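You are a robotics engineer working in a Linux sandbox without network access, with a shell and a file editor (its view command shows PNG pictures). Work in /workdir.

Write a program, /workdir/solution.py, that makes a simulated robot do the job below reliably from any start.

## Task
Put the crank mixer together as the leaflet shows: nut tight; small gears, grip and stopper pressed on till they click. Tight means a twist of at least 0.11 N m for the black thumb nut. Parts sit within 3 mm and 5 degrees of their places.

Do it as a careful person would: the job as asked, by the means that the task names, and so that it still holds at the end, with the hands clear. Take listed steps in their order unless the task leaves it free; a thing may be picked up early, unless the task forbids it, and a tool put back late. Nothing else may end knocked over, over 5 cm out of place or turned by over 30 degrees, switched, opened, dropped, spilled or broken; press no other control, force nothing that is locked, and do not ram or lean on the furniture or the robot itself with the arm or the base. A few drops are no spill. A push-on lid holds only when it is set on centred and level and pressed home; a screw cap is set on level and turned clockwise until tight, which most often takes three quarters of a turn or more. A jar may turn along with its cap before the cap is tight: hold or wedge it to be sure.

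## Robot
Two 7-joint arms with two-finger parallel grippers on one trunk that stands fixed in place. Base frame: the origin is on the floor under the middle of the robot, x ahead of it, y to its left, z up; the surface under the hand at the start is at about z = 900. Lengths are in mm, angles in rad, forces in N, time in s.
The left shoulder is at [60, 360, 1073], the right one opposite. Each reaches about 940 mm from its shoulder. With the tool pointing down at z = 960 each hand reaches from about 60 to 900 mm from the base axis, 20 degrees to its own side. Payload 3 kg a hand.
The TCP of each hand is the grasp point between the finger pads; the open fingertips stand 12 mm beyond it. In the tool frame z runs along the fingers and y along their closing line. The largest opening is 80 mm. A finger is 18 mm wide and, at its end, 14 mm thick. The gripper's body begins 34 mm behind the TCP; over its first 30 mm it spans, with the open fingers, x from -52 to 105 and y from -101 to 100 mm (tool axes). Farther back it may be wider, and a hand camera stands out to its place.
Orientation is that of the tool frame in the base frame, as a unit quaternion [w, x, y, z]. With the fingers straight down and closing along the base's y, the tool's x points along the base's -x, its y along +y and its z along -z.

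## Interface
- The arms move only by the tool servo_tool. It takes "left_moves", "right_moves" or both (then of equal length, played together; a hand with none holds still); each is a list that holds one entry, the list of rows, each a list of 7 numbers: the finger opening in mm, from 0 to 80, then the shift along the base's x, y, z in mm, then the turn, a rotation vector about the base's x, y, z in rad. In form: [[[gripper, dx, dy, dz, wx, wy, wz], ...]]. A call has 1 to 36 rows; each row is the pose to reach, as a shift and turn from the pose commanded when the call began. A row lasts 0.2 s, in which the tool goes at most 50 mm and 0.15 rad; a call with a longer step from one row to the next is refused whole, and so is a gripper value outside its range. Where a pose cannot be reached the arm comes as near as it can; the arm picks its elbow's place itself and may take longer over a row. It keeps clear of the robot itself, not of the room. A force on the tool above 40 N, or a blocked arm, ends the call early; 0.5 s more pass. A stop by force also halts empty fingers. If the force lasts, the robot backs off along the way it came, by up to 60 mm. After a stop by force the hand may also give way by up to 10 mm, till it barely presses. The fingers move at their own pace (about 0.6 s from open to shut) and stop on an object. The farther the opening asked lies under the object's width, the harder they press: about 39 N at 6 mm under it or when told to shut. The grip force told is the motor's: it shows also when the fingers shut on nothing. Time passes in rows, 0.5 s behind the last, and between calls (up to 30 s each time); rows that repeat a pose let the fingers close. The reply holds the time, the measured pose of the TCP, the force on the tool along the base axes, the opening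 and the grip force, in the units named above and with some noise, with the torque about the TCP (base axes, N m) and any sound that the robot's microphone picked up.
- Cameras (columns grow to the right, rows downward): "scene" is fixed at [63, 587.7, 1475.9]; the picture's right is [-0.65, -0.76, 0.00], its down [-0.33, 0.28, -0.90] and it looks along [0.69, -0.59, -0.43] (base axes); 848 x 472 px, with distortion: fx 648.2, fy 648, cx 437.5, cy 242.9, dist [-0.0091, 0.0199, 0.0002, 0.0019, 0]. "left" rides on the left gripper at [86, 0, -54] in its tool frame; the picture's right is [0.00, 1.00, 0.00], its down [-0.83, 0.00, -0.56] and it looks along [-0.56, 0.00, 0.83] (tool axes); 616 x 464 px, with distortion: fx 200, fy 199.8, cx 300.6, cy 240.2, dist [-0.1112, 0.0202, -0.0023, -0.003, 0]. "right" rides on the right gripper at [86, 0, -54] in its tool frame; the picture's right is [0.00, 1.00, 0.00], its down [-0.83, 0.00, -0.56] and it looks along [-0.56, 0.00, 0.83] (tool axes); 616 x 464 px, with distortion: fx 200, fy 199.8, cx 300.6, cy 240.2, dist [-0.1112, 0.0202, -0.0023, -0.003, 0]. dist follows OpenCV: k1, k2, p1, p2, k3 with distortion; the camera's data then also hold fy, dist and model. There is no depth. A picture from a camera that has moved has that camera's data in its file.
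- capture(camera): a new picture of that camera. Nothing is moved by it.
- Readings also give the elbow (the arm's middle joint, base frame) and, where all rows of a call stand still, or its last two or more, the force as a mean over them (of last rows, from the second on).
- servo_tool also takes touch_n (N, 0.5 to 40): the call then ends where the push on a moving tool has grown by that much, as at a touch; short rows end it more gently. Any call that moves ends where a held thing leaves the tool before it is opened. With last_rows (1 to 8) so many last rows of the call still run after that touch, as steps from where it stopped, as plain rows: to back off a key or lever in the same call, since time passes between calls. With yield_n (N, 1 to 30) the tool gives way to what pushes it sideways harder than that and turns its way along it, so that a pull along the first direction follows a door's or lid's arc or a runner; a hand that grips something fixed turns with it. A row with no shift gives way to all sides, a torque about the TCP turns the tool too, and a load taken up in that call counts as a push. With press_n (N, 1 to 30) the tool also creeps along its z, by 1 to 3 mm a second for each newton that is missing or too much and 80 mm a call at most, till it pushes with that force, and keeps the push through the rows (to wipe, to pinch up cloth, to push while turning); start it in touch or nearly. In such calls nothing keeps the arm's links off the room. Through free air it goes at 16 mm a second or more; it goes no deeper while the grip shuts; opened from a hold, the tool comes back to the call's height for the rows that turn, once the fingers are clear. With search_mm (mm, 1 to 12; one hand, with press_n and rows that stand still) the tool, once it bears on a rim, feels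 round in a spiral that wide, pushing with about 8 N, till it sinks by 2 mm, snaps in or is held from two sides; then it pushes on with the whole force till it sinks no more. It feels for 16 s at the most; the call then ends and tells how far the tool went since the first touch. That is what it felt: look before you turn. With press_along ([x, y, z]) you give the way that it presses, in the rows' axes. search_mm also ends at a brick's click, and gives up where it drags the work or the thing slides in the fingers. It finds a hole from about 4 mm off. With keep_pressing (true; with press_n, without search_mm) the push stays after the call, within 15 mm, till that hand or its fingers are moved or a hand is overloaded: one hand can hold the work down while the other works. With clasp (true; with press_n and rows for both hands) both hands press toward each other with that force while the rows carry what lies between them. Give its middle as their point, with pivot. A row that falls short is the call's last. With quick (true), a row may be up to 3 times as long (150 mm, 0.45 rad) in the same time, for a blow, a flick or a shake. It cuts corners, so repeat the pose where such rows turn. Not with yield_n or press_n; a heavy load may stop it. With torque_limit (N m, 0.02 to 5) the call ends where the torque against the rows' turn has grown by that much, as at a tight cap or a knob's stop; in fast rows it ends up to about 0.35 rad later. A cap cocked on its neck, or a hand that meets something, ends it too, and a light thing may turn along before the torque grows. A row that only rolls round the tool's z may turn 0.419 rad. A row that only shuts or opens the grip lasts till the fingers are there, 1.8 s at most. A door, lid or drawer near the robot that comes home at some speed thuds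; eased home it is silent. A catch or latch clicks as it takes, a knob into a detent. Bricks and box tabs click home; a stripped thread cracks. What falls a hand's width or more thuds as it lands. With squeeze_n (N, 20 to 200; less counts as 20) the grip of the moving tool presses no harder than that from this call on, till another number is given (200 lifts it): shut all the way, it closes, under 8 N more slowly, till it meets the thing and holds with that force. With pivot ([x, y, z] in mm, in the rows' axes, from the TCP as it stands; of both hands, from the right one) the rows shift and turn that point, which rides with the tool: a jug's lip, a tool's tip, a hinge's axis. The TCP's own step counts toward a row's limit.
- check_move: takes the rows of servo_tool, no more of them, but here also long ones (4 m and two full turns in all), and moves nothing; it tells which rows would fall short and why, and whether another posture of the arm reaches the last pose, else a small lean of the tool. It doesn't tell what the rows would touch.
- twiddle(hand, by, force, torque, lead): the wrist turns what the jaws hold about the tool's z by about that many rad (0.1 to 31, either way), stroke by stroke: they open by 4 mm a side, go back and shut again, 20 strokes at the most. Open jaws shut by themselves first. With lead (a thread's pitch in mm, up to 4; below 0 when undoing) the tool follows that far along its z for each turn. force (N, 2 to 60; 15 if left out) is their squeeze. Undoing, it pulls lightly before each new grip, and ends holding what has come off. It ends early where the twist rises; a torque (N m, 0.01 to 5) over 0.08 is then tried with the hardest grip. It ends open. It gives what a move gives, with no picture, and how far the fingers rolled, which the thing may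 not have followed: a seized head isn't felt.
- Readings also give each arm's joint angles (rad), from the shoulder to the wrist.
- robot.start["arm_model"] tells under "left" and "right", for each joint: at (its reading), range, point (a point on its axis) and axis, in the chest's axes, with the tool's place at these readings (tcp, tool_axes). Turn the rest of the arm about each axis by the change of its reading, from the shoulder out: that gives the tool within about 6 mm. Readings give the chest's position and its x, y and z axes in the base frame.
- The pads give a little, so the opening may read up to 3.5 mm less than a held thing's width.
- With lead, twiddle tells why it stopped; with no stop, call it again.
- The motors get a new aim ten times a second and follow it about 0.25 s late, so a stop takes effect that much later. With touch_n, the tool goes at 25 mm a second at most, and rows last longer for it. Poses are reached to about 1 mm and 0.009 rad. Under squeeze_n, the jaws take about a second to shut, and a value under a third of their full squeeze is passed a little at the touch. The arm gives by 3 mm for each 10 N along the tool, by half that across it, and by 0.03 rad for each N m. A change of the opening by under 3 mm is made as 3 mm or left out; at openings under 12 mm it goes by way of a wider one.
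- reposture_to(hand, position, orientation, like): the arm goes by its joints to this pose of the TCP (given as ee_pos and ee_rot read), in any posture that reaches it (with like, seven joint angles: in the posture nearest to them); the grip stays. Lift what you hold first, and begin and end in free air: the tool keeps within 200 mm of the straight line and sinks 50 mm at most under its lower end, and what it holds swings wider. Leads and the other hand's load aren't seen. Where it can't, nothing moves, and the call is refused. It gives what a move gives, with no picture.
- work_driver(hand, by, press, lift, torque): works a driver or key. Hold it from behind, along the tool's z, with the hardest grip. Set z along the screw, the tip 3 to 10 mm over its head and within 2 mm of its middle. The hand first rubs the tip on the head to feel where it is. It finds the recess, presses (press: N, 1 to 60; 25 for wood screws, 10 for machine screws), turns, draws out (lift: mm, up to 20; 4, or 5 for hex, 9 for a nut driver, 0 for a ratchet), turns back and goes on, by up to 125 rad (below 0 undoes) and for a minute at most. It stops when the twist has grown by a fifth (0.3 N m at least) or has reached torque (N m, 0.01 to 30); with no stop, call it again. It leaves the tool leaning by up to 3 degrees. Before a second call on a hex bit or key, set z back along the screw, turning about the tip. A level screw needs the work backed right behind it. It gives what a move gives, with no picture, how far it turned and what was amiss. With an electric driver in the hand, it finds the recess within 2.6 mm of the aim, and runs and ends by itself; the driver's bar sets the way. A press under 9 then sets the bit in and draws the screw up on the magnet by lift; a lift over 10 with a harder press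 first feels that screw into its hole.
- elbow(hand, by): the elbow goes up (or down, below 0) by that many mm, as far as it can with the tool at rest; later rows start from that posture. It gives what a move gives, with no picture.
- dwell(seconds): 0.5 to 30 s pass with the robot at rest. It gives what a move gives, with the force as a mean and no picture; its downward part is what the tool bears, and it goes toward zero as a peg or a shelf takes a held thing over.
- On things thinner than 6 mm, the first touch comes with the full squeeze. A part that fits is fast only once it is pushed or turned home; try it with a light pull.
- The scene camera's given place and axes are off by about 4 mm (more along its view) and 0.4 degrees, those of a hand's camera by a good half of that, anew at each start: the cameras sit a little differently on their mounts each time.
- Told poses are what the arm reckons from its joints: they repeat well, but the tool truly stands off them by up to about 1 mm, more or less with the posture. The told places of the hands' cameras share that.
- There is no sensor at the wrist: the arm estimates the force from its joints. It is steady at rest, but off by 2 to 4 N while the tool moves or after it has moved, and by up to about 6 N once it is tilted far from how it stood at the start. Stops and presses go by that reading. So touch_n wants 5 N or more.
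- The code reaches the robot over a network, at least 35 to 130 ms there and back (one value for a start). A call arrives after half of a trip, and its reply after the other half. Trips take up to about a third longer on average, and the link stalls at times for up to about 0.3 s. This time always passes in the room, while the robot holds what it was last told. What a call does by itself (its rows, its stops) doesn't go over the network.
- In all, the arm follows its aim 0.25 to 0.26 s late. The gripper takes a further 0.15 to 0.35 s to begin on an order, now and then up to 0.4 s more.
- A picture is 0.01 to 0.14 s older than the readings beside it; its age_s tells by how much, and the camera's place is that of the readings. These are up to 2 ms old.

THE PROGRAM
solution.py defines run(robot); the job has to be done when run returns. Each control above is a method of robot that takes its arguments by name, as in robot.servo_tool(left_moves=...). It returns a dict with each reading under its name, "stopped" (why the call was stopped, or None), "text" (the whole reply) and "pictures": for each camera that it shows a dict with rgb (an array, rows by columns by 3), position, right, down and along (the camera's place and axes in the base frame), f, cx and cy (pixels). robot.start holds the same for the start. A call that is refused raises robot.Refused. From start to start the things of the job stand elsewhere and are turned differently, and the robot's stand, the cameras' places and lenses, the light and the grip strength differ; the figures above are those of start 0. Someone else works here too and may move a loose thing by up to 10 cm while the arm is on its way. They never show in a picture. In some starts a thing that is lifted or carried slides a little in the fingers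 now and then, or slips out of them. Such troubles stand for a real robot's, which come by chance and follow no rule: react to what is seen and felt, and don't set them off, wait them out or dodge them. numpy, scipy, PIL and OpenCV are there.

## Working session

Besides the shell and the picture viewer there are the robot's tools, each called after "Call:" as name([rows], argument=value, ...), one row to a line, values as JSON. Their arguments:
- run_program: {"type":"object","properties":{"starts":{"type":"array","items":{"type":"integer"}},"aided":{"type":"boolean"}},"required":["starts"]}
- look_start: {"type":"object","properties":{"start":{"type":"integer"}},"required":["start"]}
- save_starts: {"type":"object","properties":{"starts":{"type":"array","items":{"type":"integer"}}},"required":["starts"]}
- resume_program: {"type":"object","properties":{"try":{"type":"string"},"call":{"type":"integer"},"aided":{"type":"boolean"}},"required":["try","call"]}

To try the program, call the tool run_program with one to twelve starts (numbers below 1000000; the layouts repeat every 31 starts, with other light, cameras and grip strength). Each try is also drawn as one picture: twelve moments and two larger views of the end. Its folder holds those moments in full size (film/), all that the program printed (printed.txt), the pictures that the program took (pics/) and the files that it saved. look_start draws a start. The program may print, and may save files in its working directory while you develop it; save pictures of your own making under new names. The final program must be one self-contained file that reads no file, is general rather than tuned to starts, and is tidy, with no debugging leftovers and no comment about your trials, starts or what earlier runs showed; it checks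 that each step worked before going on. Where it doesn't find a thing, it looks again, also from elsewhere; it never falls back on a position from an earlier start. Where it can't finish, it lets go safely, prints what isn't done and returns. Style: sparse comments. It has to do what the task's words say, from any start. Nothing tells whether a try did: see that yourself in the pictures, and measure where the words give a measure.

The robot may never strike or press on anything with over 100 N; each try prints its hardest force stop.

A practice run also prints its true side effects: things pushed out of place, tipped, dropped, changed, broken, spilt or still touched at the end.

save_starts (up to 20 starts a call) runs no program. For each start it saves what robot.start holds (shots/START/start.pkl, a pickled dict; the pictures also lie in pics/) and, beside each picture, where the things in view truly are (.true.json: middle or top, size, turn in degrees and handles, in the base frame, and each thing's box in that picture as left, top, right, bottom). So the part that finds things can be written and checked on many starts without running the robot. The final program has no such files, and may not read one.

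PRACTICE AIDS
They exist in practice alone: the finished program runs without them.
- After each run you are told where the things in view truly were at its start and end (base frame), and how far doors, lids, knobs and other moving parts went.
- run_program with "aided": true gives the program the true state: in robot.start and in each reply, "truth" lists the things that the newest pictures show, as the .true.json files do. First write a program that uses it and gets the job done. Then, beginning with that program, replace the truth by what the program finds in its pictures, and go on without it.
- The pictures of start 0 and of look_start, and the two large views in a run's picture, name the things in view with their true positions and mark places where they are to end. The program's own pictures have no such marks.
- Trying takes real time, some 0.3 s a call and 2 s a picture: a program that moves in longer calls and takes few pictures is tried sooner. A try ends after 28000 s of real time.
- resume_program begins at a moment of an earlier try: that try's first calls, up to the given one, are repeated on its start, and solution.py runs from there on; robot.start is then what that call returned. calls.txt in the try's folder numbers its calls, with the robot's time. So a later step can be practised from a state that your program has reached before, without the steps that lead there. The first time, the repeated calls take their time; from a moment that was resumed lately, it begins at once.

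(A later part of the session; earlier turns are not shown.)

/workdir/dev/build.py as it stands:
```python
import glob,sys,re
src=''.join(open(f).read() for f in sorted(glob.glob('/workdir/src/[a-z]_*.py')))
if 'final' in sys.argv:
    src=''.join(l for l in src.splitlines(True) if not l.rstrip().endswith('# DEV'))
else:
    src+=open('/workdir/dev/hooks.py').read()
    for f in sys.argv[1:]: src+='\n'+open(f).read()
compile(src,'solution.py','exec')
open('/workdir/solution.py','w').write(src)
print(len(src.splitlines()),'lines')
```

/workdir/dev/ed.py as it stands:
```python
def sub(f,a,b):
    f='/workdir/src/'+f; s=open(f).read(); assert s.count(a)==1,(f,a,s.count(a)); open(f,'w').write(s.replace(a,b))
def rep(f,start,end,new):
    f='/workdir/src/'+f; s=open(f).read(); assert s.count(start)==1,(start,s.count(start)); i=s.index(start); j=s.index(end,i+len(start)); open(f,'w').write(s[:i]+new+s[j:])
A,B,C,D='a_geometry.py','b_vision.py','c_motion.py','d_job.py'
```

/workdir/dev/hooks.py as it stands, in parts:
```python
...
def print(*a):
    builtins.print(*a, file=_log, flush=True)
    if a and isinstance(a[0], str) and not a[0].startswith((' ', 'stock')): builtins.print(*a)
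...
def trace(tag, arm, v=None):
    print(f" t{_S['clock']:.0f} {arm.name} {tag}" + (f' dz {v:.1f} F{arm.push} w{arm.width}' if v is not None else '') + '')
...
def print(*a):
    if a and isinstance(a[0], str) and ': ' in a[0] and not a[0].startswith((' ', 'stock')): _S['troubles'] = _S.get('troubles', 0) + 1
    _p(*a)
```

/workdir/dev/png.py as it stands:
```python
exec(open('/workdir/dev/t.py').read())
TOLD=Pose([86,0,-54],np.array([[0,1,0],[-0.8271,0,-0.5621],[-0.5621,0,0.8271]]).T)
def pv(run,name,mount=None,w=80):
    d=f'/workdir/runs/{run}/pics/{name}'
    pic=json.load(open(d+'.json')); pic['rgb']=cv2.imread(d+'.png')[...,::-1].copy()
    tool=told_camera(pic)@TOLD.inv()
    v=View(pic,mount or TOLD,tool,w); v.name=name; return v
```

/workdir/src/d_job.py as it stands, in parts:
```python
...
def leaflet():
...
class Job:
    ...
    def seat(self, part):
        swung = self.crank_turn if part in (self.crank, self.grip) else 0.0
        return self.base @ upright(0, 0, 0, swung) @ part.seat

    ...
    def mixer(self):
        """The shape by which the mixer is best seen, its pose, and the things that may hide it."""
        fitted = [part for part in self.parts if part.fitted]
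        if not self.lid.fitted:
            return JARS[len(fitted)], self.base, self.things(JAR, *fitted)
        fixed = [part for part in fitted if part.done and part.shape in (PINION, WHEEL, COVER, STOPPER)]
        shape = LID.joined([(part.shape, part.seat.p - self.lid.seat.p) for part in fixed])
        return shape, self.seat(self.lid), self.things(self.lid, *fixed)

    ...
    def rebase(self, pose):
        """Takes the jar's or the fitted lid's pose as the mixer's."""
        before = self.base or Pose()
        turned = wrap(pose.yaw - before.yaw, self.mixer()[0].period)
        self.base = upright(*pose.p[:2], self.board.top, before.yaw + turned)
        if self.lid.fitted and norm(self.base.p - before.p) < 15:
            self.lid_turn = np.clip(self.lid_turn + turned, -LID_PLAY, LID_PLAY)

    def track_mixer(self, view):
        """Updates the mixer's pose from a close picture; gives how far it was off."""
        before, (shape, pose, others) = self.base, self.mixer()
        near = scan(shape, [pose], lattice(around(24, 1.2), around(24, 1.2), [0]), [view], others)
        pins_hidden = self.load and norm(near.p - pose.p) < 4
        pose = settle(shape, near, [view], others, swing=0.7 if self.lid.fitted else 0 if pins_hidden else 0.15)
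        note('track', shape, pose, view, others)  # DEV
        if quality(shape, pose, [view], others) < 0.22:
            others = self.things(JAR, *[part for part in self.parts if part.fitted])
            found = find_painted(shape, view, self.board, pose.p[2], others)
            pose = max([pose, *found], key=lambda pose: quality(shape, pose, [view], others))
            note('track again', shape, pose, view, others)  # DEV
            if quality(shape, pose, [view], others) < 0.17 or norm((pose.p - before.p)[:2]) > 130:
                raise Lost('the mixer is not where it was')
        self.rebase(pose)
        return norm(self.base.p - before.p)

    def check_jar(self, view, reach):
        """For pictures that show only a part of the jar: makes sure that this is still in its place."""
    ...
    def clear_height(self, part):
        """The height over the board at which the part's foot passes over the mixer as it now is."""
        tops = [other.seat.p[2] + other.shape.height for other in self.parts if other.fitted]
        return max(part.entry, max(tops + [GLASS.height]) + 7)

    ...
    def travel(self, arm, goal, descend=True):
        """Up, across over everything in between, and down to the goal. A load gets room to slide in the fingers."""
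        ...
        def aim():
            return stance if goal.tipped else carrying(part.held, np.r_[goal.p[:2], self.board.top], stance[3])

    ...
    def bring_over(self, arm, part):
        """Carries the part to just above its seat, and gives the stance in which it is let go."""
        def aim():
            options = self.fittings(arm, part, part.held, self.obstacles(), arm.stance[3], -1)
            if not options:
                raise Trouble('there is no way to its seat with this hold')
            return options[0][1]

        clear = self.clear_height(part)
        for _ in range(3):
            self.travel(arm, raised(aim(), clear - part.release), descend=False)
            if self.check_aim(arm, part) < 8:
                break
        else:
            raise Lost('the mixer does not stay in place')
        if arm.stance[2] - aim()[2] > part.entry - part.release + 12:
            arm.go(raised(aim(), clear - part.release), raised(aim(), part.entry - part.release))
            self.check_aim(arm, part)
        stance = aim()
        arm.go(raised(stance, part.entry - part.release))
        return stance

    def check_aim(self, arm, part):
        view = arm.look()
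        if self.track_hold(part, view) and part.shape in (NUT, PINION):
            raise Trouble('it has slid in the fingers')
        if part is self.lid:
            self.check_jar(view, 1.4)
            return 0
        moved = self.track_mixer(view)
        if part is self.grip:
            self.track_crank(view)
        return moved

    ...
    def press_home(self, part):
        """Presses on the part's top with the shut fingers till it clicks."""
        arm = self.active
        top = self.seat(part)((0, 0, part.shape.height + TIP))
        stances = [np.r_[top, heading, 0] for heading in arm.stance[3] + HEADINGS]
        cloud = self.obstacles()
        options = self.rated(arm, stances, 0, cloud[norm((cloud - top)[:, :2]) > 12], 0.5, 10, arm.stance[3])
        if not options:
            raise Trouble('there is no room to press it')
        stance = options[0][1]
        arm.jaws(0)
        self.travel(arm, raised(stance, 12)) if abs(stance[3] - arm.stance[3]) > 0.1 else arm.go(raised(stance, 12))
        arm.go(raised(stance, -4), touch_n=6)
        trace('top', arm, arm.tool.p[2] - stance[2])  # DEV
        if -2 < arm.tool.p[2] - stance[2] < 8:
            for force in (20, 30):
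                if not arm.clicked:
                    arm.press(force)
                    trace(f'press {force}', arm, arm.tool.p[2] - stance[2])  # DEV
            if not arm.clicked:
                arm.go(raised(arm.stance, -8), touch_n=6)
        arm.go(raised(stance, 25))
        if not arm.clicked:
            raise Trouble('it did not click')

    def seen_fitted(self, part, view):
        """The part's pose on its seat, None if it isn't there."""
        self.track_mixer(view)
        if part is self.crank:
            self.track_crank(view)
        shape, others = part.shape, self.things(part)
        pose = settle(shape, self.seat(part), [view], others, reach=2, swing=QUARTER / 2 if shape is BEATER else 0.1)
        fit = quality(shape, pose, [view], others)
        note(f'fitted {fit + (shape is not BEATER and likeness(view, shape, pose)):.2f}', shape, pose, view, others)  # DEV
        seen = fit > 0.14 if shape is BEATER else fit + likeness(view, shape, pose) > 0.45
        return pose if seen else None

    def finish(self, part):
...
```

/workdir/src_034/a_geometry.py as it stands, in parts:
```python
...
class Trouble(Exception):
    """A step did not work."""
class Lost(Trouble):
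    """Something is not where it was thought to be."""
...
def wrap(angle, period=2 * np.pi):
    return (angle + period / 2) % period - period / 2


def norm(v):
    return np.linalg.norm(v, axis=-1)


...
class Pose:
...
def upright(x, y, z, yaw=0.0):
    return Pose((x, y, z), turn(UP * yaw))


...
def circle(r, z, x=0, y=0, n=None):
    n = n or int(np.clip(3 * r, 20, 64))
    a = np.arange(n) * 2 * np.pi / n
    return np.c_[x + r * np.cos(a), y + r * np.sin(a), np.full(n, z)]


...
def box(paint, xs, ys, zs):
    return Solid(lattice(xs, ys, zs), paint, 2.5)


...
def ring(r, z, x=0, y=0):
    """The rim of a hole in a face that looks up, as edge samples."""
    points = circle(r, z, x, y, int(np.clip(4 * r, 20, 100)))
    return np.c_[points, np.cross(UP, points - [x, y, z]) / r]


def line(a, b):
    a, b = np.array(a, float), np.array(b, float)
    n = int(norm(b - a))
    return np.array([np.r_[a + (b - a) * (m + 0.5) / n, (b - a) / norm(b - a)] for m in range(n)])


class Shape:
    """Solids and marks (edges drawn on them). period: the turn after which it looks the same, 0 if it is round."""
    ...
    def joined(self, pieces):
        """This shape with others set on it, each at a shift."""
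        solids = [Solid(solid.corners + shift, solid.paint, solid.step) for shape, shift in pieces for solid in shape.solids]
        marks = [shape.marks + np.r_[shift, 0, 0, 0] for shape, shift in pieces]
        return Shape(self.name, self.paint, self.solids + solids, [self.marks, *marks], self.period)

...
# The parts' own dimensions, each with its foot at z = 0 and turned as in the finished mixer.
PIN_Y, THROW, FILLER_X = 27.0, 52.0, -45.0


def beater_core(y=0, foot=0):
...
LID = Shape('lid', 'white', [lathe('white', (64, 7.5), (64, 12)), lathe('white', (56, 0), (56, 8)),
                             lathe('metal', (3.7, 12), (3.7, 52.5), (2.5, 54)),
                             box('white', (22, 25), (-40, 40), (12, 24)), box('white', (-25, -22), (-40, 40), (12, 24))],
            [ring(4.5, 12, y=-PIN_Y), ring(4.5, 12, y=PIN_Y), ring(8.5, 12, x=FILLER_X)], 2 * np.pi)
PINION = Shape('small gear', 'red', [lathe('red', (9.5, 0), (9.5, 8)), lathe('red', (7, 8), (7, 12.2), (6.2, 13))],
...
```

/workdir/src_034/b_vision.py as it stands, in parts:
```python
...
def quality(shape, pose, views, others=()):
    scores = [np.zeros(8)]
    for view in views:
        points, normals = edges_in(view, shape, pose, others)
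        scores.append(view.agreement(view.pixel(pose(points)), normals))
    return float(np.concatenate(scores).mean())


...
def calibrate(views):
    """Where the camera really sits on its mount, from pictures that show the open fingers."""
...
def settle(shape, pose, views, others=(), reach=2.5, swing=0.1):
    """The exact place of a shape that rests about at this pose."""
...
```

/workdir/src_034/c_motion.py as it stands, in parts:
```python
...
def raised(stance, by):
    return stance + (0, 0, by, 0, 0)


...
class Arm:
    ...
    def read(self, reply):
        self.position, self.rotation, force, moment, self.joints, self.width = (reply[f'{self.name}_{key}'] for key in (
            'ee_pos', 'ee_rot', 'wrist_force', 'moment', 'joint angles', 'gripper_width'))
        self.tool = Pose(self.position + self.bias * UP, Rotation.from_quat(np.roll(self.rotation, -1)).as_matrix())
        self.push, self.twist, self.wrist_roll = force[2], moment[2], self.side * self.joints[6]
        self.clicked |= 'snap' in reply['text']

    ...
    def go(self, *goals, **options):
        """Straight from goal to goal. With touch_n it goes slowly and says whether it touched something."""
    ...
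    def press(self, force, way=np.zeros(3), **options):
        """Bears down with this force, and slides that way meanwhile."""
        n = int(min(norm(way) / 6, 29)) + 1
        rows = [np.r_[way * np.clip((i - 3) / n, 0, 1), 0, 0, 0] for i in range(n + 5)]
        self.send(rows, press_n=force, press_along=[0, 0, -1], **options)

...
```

```bash
cd /workdir; python3 - <<'E'
exec(open('dev/ed.py').read())
sub(A,"""box('white', (22, 25), (-40, 40), (12, 24)), box('white', (-25, -22), (-40, 40), (12, 24))],
            [ring(4.5, 12, y=-PIN_Y), ring(4.5, 12, y=PIN_Y), ring(8.5, 12, x=FILLER_X)], 2 * np.pi)""",
"""*(box('white', xs, (-40, 40), (12, 23.1)) for xs in RAILS)],
            [ring(4.5, 12, y=-PIN_Y), ring(4.5, 12, y=PIN_Y), ring(8.5, 12, x=FILLER_X),
             *(line((x, -40, 23.1), (x, 40, 23.1)) for x in RAILS.flat)], 2 * np.pi)""")
sub(A,"PIN_Y, THROW, FILLER_X = 27.0, 52.0, -45.0\n","PIN_Y, THROW, FILLER_X = 27.0, 52.0, -45.0\nRAILS = np.array([(21.8, 25), (-25, -21.8)])\n")
sub(D,"""        pins_hidden = self.load and norm(near.p - pose.p) < 4
        pose = settle(shape, near, [view], others, swing=0.7 if self.lid.fitted else 0 if pins_hidden else 0.15)
""","""        pins_hidden = self.load and not self.lid.fitted and norm(near.p - pose.p) < 4
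        pose = settle(shape, near, [view], others, swing=0 if pins_hidden else 0.15)
        if self.lid.fitted:
            turned = settle(shape, near, [view], others, swing=0.7)
            if quality(shape, turned, [view], others) > quality(shape, pose, [view], others) + 0.03:
                pose = turned
""")
sub(D,"""        self.rebase(pose)
        return norm(self.base.p - before.p)
""","""        self.rebase(pose)
        rim = circle(30, 0)
        return norm(self.base(rim) - before(rim)).max()
""")
rep(D,"""        clear = self.clear_height(part)
        for _ in range(3):""","""    def check_aim""","""        clear, entry = self.clear_height(part) - part.release, part.entry - part.release
        for _ in range(4):
            self.travel(arm, raised(aim(), clear), descend=False)
            if self.check_aim(arm, part) > 8:
                continue
            if arm.stance[2] - aim()[2] > entry + 12:
                arm.go(raised(aim(), clear), raised(aim(), entry))
                if self.check_aim(arm, part) > 4:
                    continue
            stance = aim()
            arm.go(raised(stance, entry))
            return stance
        raise Lost('the mixer does not stay in place')

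""")
E
grep -n "track_mixer\|track_crank" src/d_job.py
```

```text
212:    def track_mixer(self, view):
243:    def track_crank(self, view):
529:        moved = self.track_mixer(view)
531:            self.track_crank(view)
654:        if self.track_mixer(arm.look()) > 8:
662:        self.track_mixer(arm.look())
729:        self.track_mixer(view)
731:            self.track_crank(view)
773:            self.track_mixer(view)
774:            yaws.append((self.base.yaw, self.track_crank(view)))
```

```bash
cd /workdir; python3 - <<'E'
exec(open('dev/ed.py').read())
sub(A,"""*(box('white', xs, (-40, 40), (12, 23.1)) for xs in RAILS)],
            [ring(4.5, 12, y=-PIN_Y), ring(4.5, 12, y=PIN_Y), ring(8.5, 12, x=FILLER_X),
             *(line((x, -40, 23.1), (x, 40, 23.1)) for x in RAILS.flat)], 2 * np.pi)""",
"""box('white', (22, 25), (-40, 40), (12, 23)), box('white', (-25, -22), (-40, 40), (12, 23))],
            [ring(4.5, 12, y=-PIN_Y), ring(4.5, 12, y=PIN_Y), ring(8.5, 12, x=FILLER_X)], 2 * np.pi)
RAILS = Shape('rails', 'white', [], [line((x, -40, 23.1), (x, 40, 23.1)) for x in (-25, -21.8, 21.8, 25)])""")
sub(A,"RAILS = np.array([(21.8, 25), (-25, -21.8)])\n","")
sub(D,"LID.joined([(part.shape, part.seat.p - self.lid.seat.p) for part in fixed])","LID.joined([(RAILS, (0, 0, 0)), *((part.shape, part.seat.p - self.lid.seat.p) for part in fixed)])")
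sub(D,"wrap(pose.yaw - before.yaw, self.mixer()[0].period)","wrap(pose.yaw - before.yaw, np.pi)")
E
python3 - <<'E'
exec(open('/workdir/dev/t.py').read())
j=Job.__new__(Job); j.parts=leaflet(); j.lid=j.parts[2]; j.crank=j.parts[7]; j.grip=j.parts[9]; j.base=Pose(); j.crank_turn=0
for p in j.parts[:4]: p.fitted=p.done=True
s=j.mixer()[0]; print(len(s.marks),s.disc,s.radius,s.height,s.middle, LID.middle)
E
grep -n "fitted [0-9-]" runs/03[1-3]*/log.txt | sed 's/.*fitted \([-0-9.]*\) \(.*\) L.*/\2 \1/' | sort | awk '{k=$1; if (NF>2) k=$1" "$2; v=$NF; if(!(k in mn)||v<mn[k])mn[k]=v; if(v>mx[k])mx[k]=v; n[k]++} END{for(k in n) print k,n[k],mn[k],mx[k]}'
```

```text
414 True 64.0 54.0 [ 0.   0.  11.5] [ 0.   0.  11.5]
nut 16 0.84 1.24
lid 16 1.41 1.64
stopper 16 0.90 1.20
small gear 32 1.21 1.41
crank 16 1.05 1.16
large gear 16 0.86 1.02
cover 16 1.42 1.55
grip 16 1.32 1.60
beater 33 0.25 0.40
```

```bash
cd /workdir; cat > /tmp/a4.py <<'E'
exec(open('/workdir/dev/png.py').read())
R='034_start156'
m=calibrate([pv(R,n) for n in ('000_left','019_left','021_left')])
j=Job.__new__(Job); j.parts=leaflet(); j.lid=j.parts[2]; j.crank=j.parts[7]; j.grip=j.parts[9]; j.crank_turn=j.lid_turn=0; j.load=None
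j.board=type('B',(),{'top':964.5})(); j.base=upright(660,40,964.5)
for p in j.parts[:4]: p.fitted=p.done=True
def note(tag,shape,pose,view,others): print('  ',view.name,tag,pose.p,round(np.degrees(pose.yaw),1),round(quality(shape,pose,[view],others),2))
for n in ('142_left','144_left'):
    v=pv(R,n,m,15.6); j.parts[4].pose=upright(*v.tool.p[:2],v.tool.p[2]-15); print(j.track_mixer(v))
j.parts[4].fitted=True
for n,w in (('150_left',21),('153_left',79),('162_left',0),('165_left',79)):
    j.seen_fitted(j.parts[4],pv(R,n,m,w))
print('first gear, truly fitted'); j.parts[3].done=False; j.parts[4].fitted=False; j.parts[4].pose=upright(677,60,1061.5)
for n,w in (('150_left',21),('153_left',79)):
    j.seen_fitted(j.parts[3],pv(R,n,m,w))
E
python3 /tmp/a4.py
```

```text
   142_left track [ 660.08   40.56 1049.5 ] -0.8 0.56
0.9880035354767477
   144_left track [ 659.58   40.25 1049.5 ] -0.6 0.53
0.6917739442792645
   150_left track [ 660.53   40.78 1049.49] -0.5 0.58
   150_left fitted 0.35 [ 665.17   67.81 1062.  ] -0.5 0.12
   153_left track [ 660.39   41.   1049.5 ] -0.4 0.57
   153_left fitted 0.63 [ 669.24   66.62 1062.  ] -0.4 0.13
   162_left track [ 660.8    39.36 1049.5 ] -1.5 0.56
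   162_left fitted 0.19 [ 666.44   67.88 1062.  ] -1.5 0.07
   165_left track [ 661.06   40.46 1049.5 ] -0.7 0.55
   165_left fitted 0.61 [ 670.3    65.63 1062.  ] -0.7 0.12
first gear, truly fitted
   150_left track [ 660.53   40.64 1049.49] -0.4 0.58
   150_left fitted 1.24 [ 660.41   14.01 1062.  ] -0.4 0.49
   153_left track [ 660.36   40.95 1049.5 ] -0.4 0.56
   153_left fitted 1.41 [ 660.35   14.16 1062.  ] -0.4 0.5
```

```bash
cd /workdir; python3 - <<'E'
import re,glob,numpy as np,collections
S={'small gear':[(0,27),(0,-27)],'large gear':[(0,0)],'cover':[(0,0)],'crank':[(0,0)],'nut':[(0,0)],'stopper':[(-45,0)],'lid':[(0,0)],'beater':[(0,27),(0,-27)],'grip':[(0,-52)]}
D=collections.defaultdict(list)
for f in glob.glob('runs/028*/log.txt')+glob.glob('runs/031*/log.txt'):
    base=None; cr=None
    for l in open(f):
        m=re.match(r'\s+#\d+ (track|fitted [-\d.]+|crank) (.*) L\S+ q\S+ at \[(.*)\] yaw (\S+)',l)
        if not m: continue
        p=np.array(m.group(3).split(),float)[:2]; a=np.radians(float(m.group(4)))
        if m.group(1)=='track': base=(p,a)
        elif m.group(1)=='crank': cr=(p,a)
        elif base:
            b=cr if m.group(2)=='grip' else base
            R=np.array([[np.cos(b[1]),-np.sin(b[1])],[np.sin(b[1]),np.cos(b[1])]])
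            D[m.group(2)].append((min(np.linalg.norm(b[0]+R@s-p) for s in S[m.group(2)]),float(m.group(1).split()[1])))
for k,v in D.items(): v=np.array(v); print(k,len(v),np.sort(v[:,0])[-3:].round(1),np.sort(v[:,1])[:3])
E
```

```text
beater 49 [0.6 0.8 1. ] [0.23 0.25 0.26]
lid 24 [0.1 0.1 0.1] [1.33 1.41 1.53]
small gear 48 [2.  8.2 8.5] [-0.09 -0.04  0.72]
large gear 22 [0.7 0.9 2.2] [0.85 0.89 0.89]
cover 22 [0.9 0.9 0.9] [1.42 1.44 1.46]
crank 22 [1.5 1.6 2.3] [1.05 1.06 1.08]
nut 22 [0.9 1.  1.4] [0.84 0.84 0.85]
grip 22 [2.9 2.9 3.1] [1.32 1.37 1.37]
stopper 22 [2.8 2.8 3.4] [0.9  0.9  0.92]
```

```bash
cd /workdir; python3 - <<'E'
exec(open('dev/ed.py').read())
sub(D,"""        return pose if seen else None
""","""        return pose if seen and norm(pose.p - self.seat(part).p) < 6 else None
""")
sub(D,"""        if -2 < arm.tool.p[2] - stance[2] < 8:
            for force""","""        proud = arm.tool.p[2] - stance[2]
        if -2 < proud < 8:
            for force""")
sub(D,"""        arm.go(raised(stance, 25))
        if not arm.clicked:
""","""        arm.go(raised(stance, 25))
        if proud < -3:
            part.fitted = False
            raise Lost('it is not felt on its seat')
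        if not arm.clicked:
""")
E
sed -n '/def press_home/,/def seen_fitted/p' src/d_job.py; grep -h -A3 " top dz" runs/031_start140/log.txt | cut -c1-150 | head -24; grep -h " top dz" runs/0*/log.txt | awk '{print $5}' | sort -n | head -8 | tr '\n' ' '
```

```text
    def press_home(self, part):
        """Presses on the part's top with the shut fingers till it clicks."""
        arm = self.active
        top = self.seat(part)((0, 0, part.shape.height + TIP))
        stances = [np.r_[top, heading, 0] for heading in arm.stance[3] + HEADINGS]
        cloud = self.obstacles()
        options = self.rated(arm, stances, 0, cloud[norm((cloud - top)[:, :2]) > 12], 0.5, 10, arm.stance[3])
        if not options:
            raise Trouble('there is no room to press it')
        stance = options[0][1]
        arm.jaws(0)
        self.travel(arm, raised(stance, 12)) if abs(stance[3] - arm.stance[3]) > 0.1 else arm.go(raised(stance, 12))
        arm.go(raised(stance, -4), touch_n=6)
        trace('top', arm, arm.tool.p[2] - stance[2])  # DEV
        proud = arm.tool.p[2] - stance[2]
        if -2 < proud < 8:
            for force in (20, 30):
                if not arm.clicked:
                    arm.press(force)
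                    trace(f'press {force}', arm, arm.tool.p[2] - stance[2])  # DEV
            if not arm.clicked:
                arm.go(raised(arm.stance, -8), touch_n=6)
        arm.go(raised(stance, 25))
        if proud < -3:
            part.fitted = False
            raise Lost('it is not felt on its seat')
        if not arm.clicked:
            raise Trouble('it did not click')

    def seen_fitted(self, part, view):
 t162 left top dz 1.3 F0.5 w0.0
   t163.8 ! heard: snap
 t164 left press 20 dz 0.3 F19.2 w0.0
 t165 left plan small gear [590.28 255.07 979.4   -0.52   0.  ]
--
 t192 left top dz 1.5 F2.4 w0.0
   t193.7 ! heard: snap
 t194 left press 20 dz 0.2 F19.2 w0.0
 t195 left plan large gear [590.01 100.69 994.9   -1.57   0.  ]
--
 t455 right top dz 2.5 F-0.9 w0.0
   t456.7 ! heard: snap
 t457 right press 20 dz 0.4 F19.6 w0.0
 t458 right plan stopper [ 684.77 -395.49  988.61    3.14   -0.15]
--
 t491 right top dz 1.6 F-0.8 w0.0
   t492.4 ! heard: snap
 t492 right press 20 dz 0.3 F18.1 w0.0
   #70 track lid L0.94 q0.65 at [ 659.8  -60.5 1049.4] yaw -1.7
0.7 0.7 0.7 0.8 0.8 0.8 0.9 0.9 
```

```bash
cd /workdir; python3 - <<'E'
exec(open('dev/ed.py').read())
rep(D,"""        proud = arm.tool.p[2] - stance[2]""","""    def seen_fitted""","""        proud = arm.tool.p[2] - stance[2]
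        felt = proud > -1.2
        if felt and proud < 8:
            for force in (20, 30):
                if not arm.clicked:
                    arm.press(force)
                    trace(f'press {force}', arm, arm.tool.p[2] - stance[2])  # DEV
            if not arm.clicked:
                arm.go(raised(arm.stance, -8), touch_n=6)
        arm.go(raised(stance, 25))
        if not (felt or arm.clicked):
            part.fitted = False
            raise Lost('it is not felt on its seat')
        if not arm.clicked:
            raise Trouble('it did not click')

""")
E
python3 dev/build.py
```

```text
1733 lines
```

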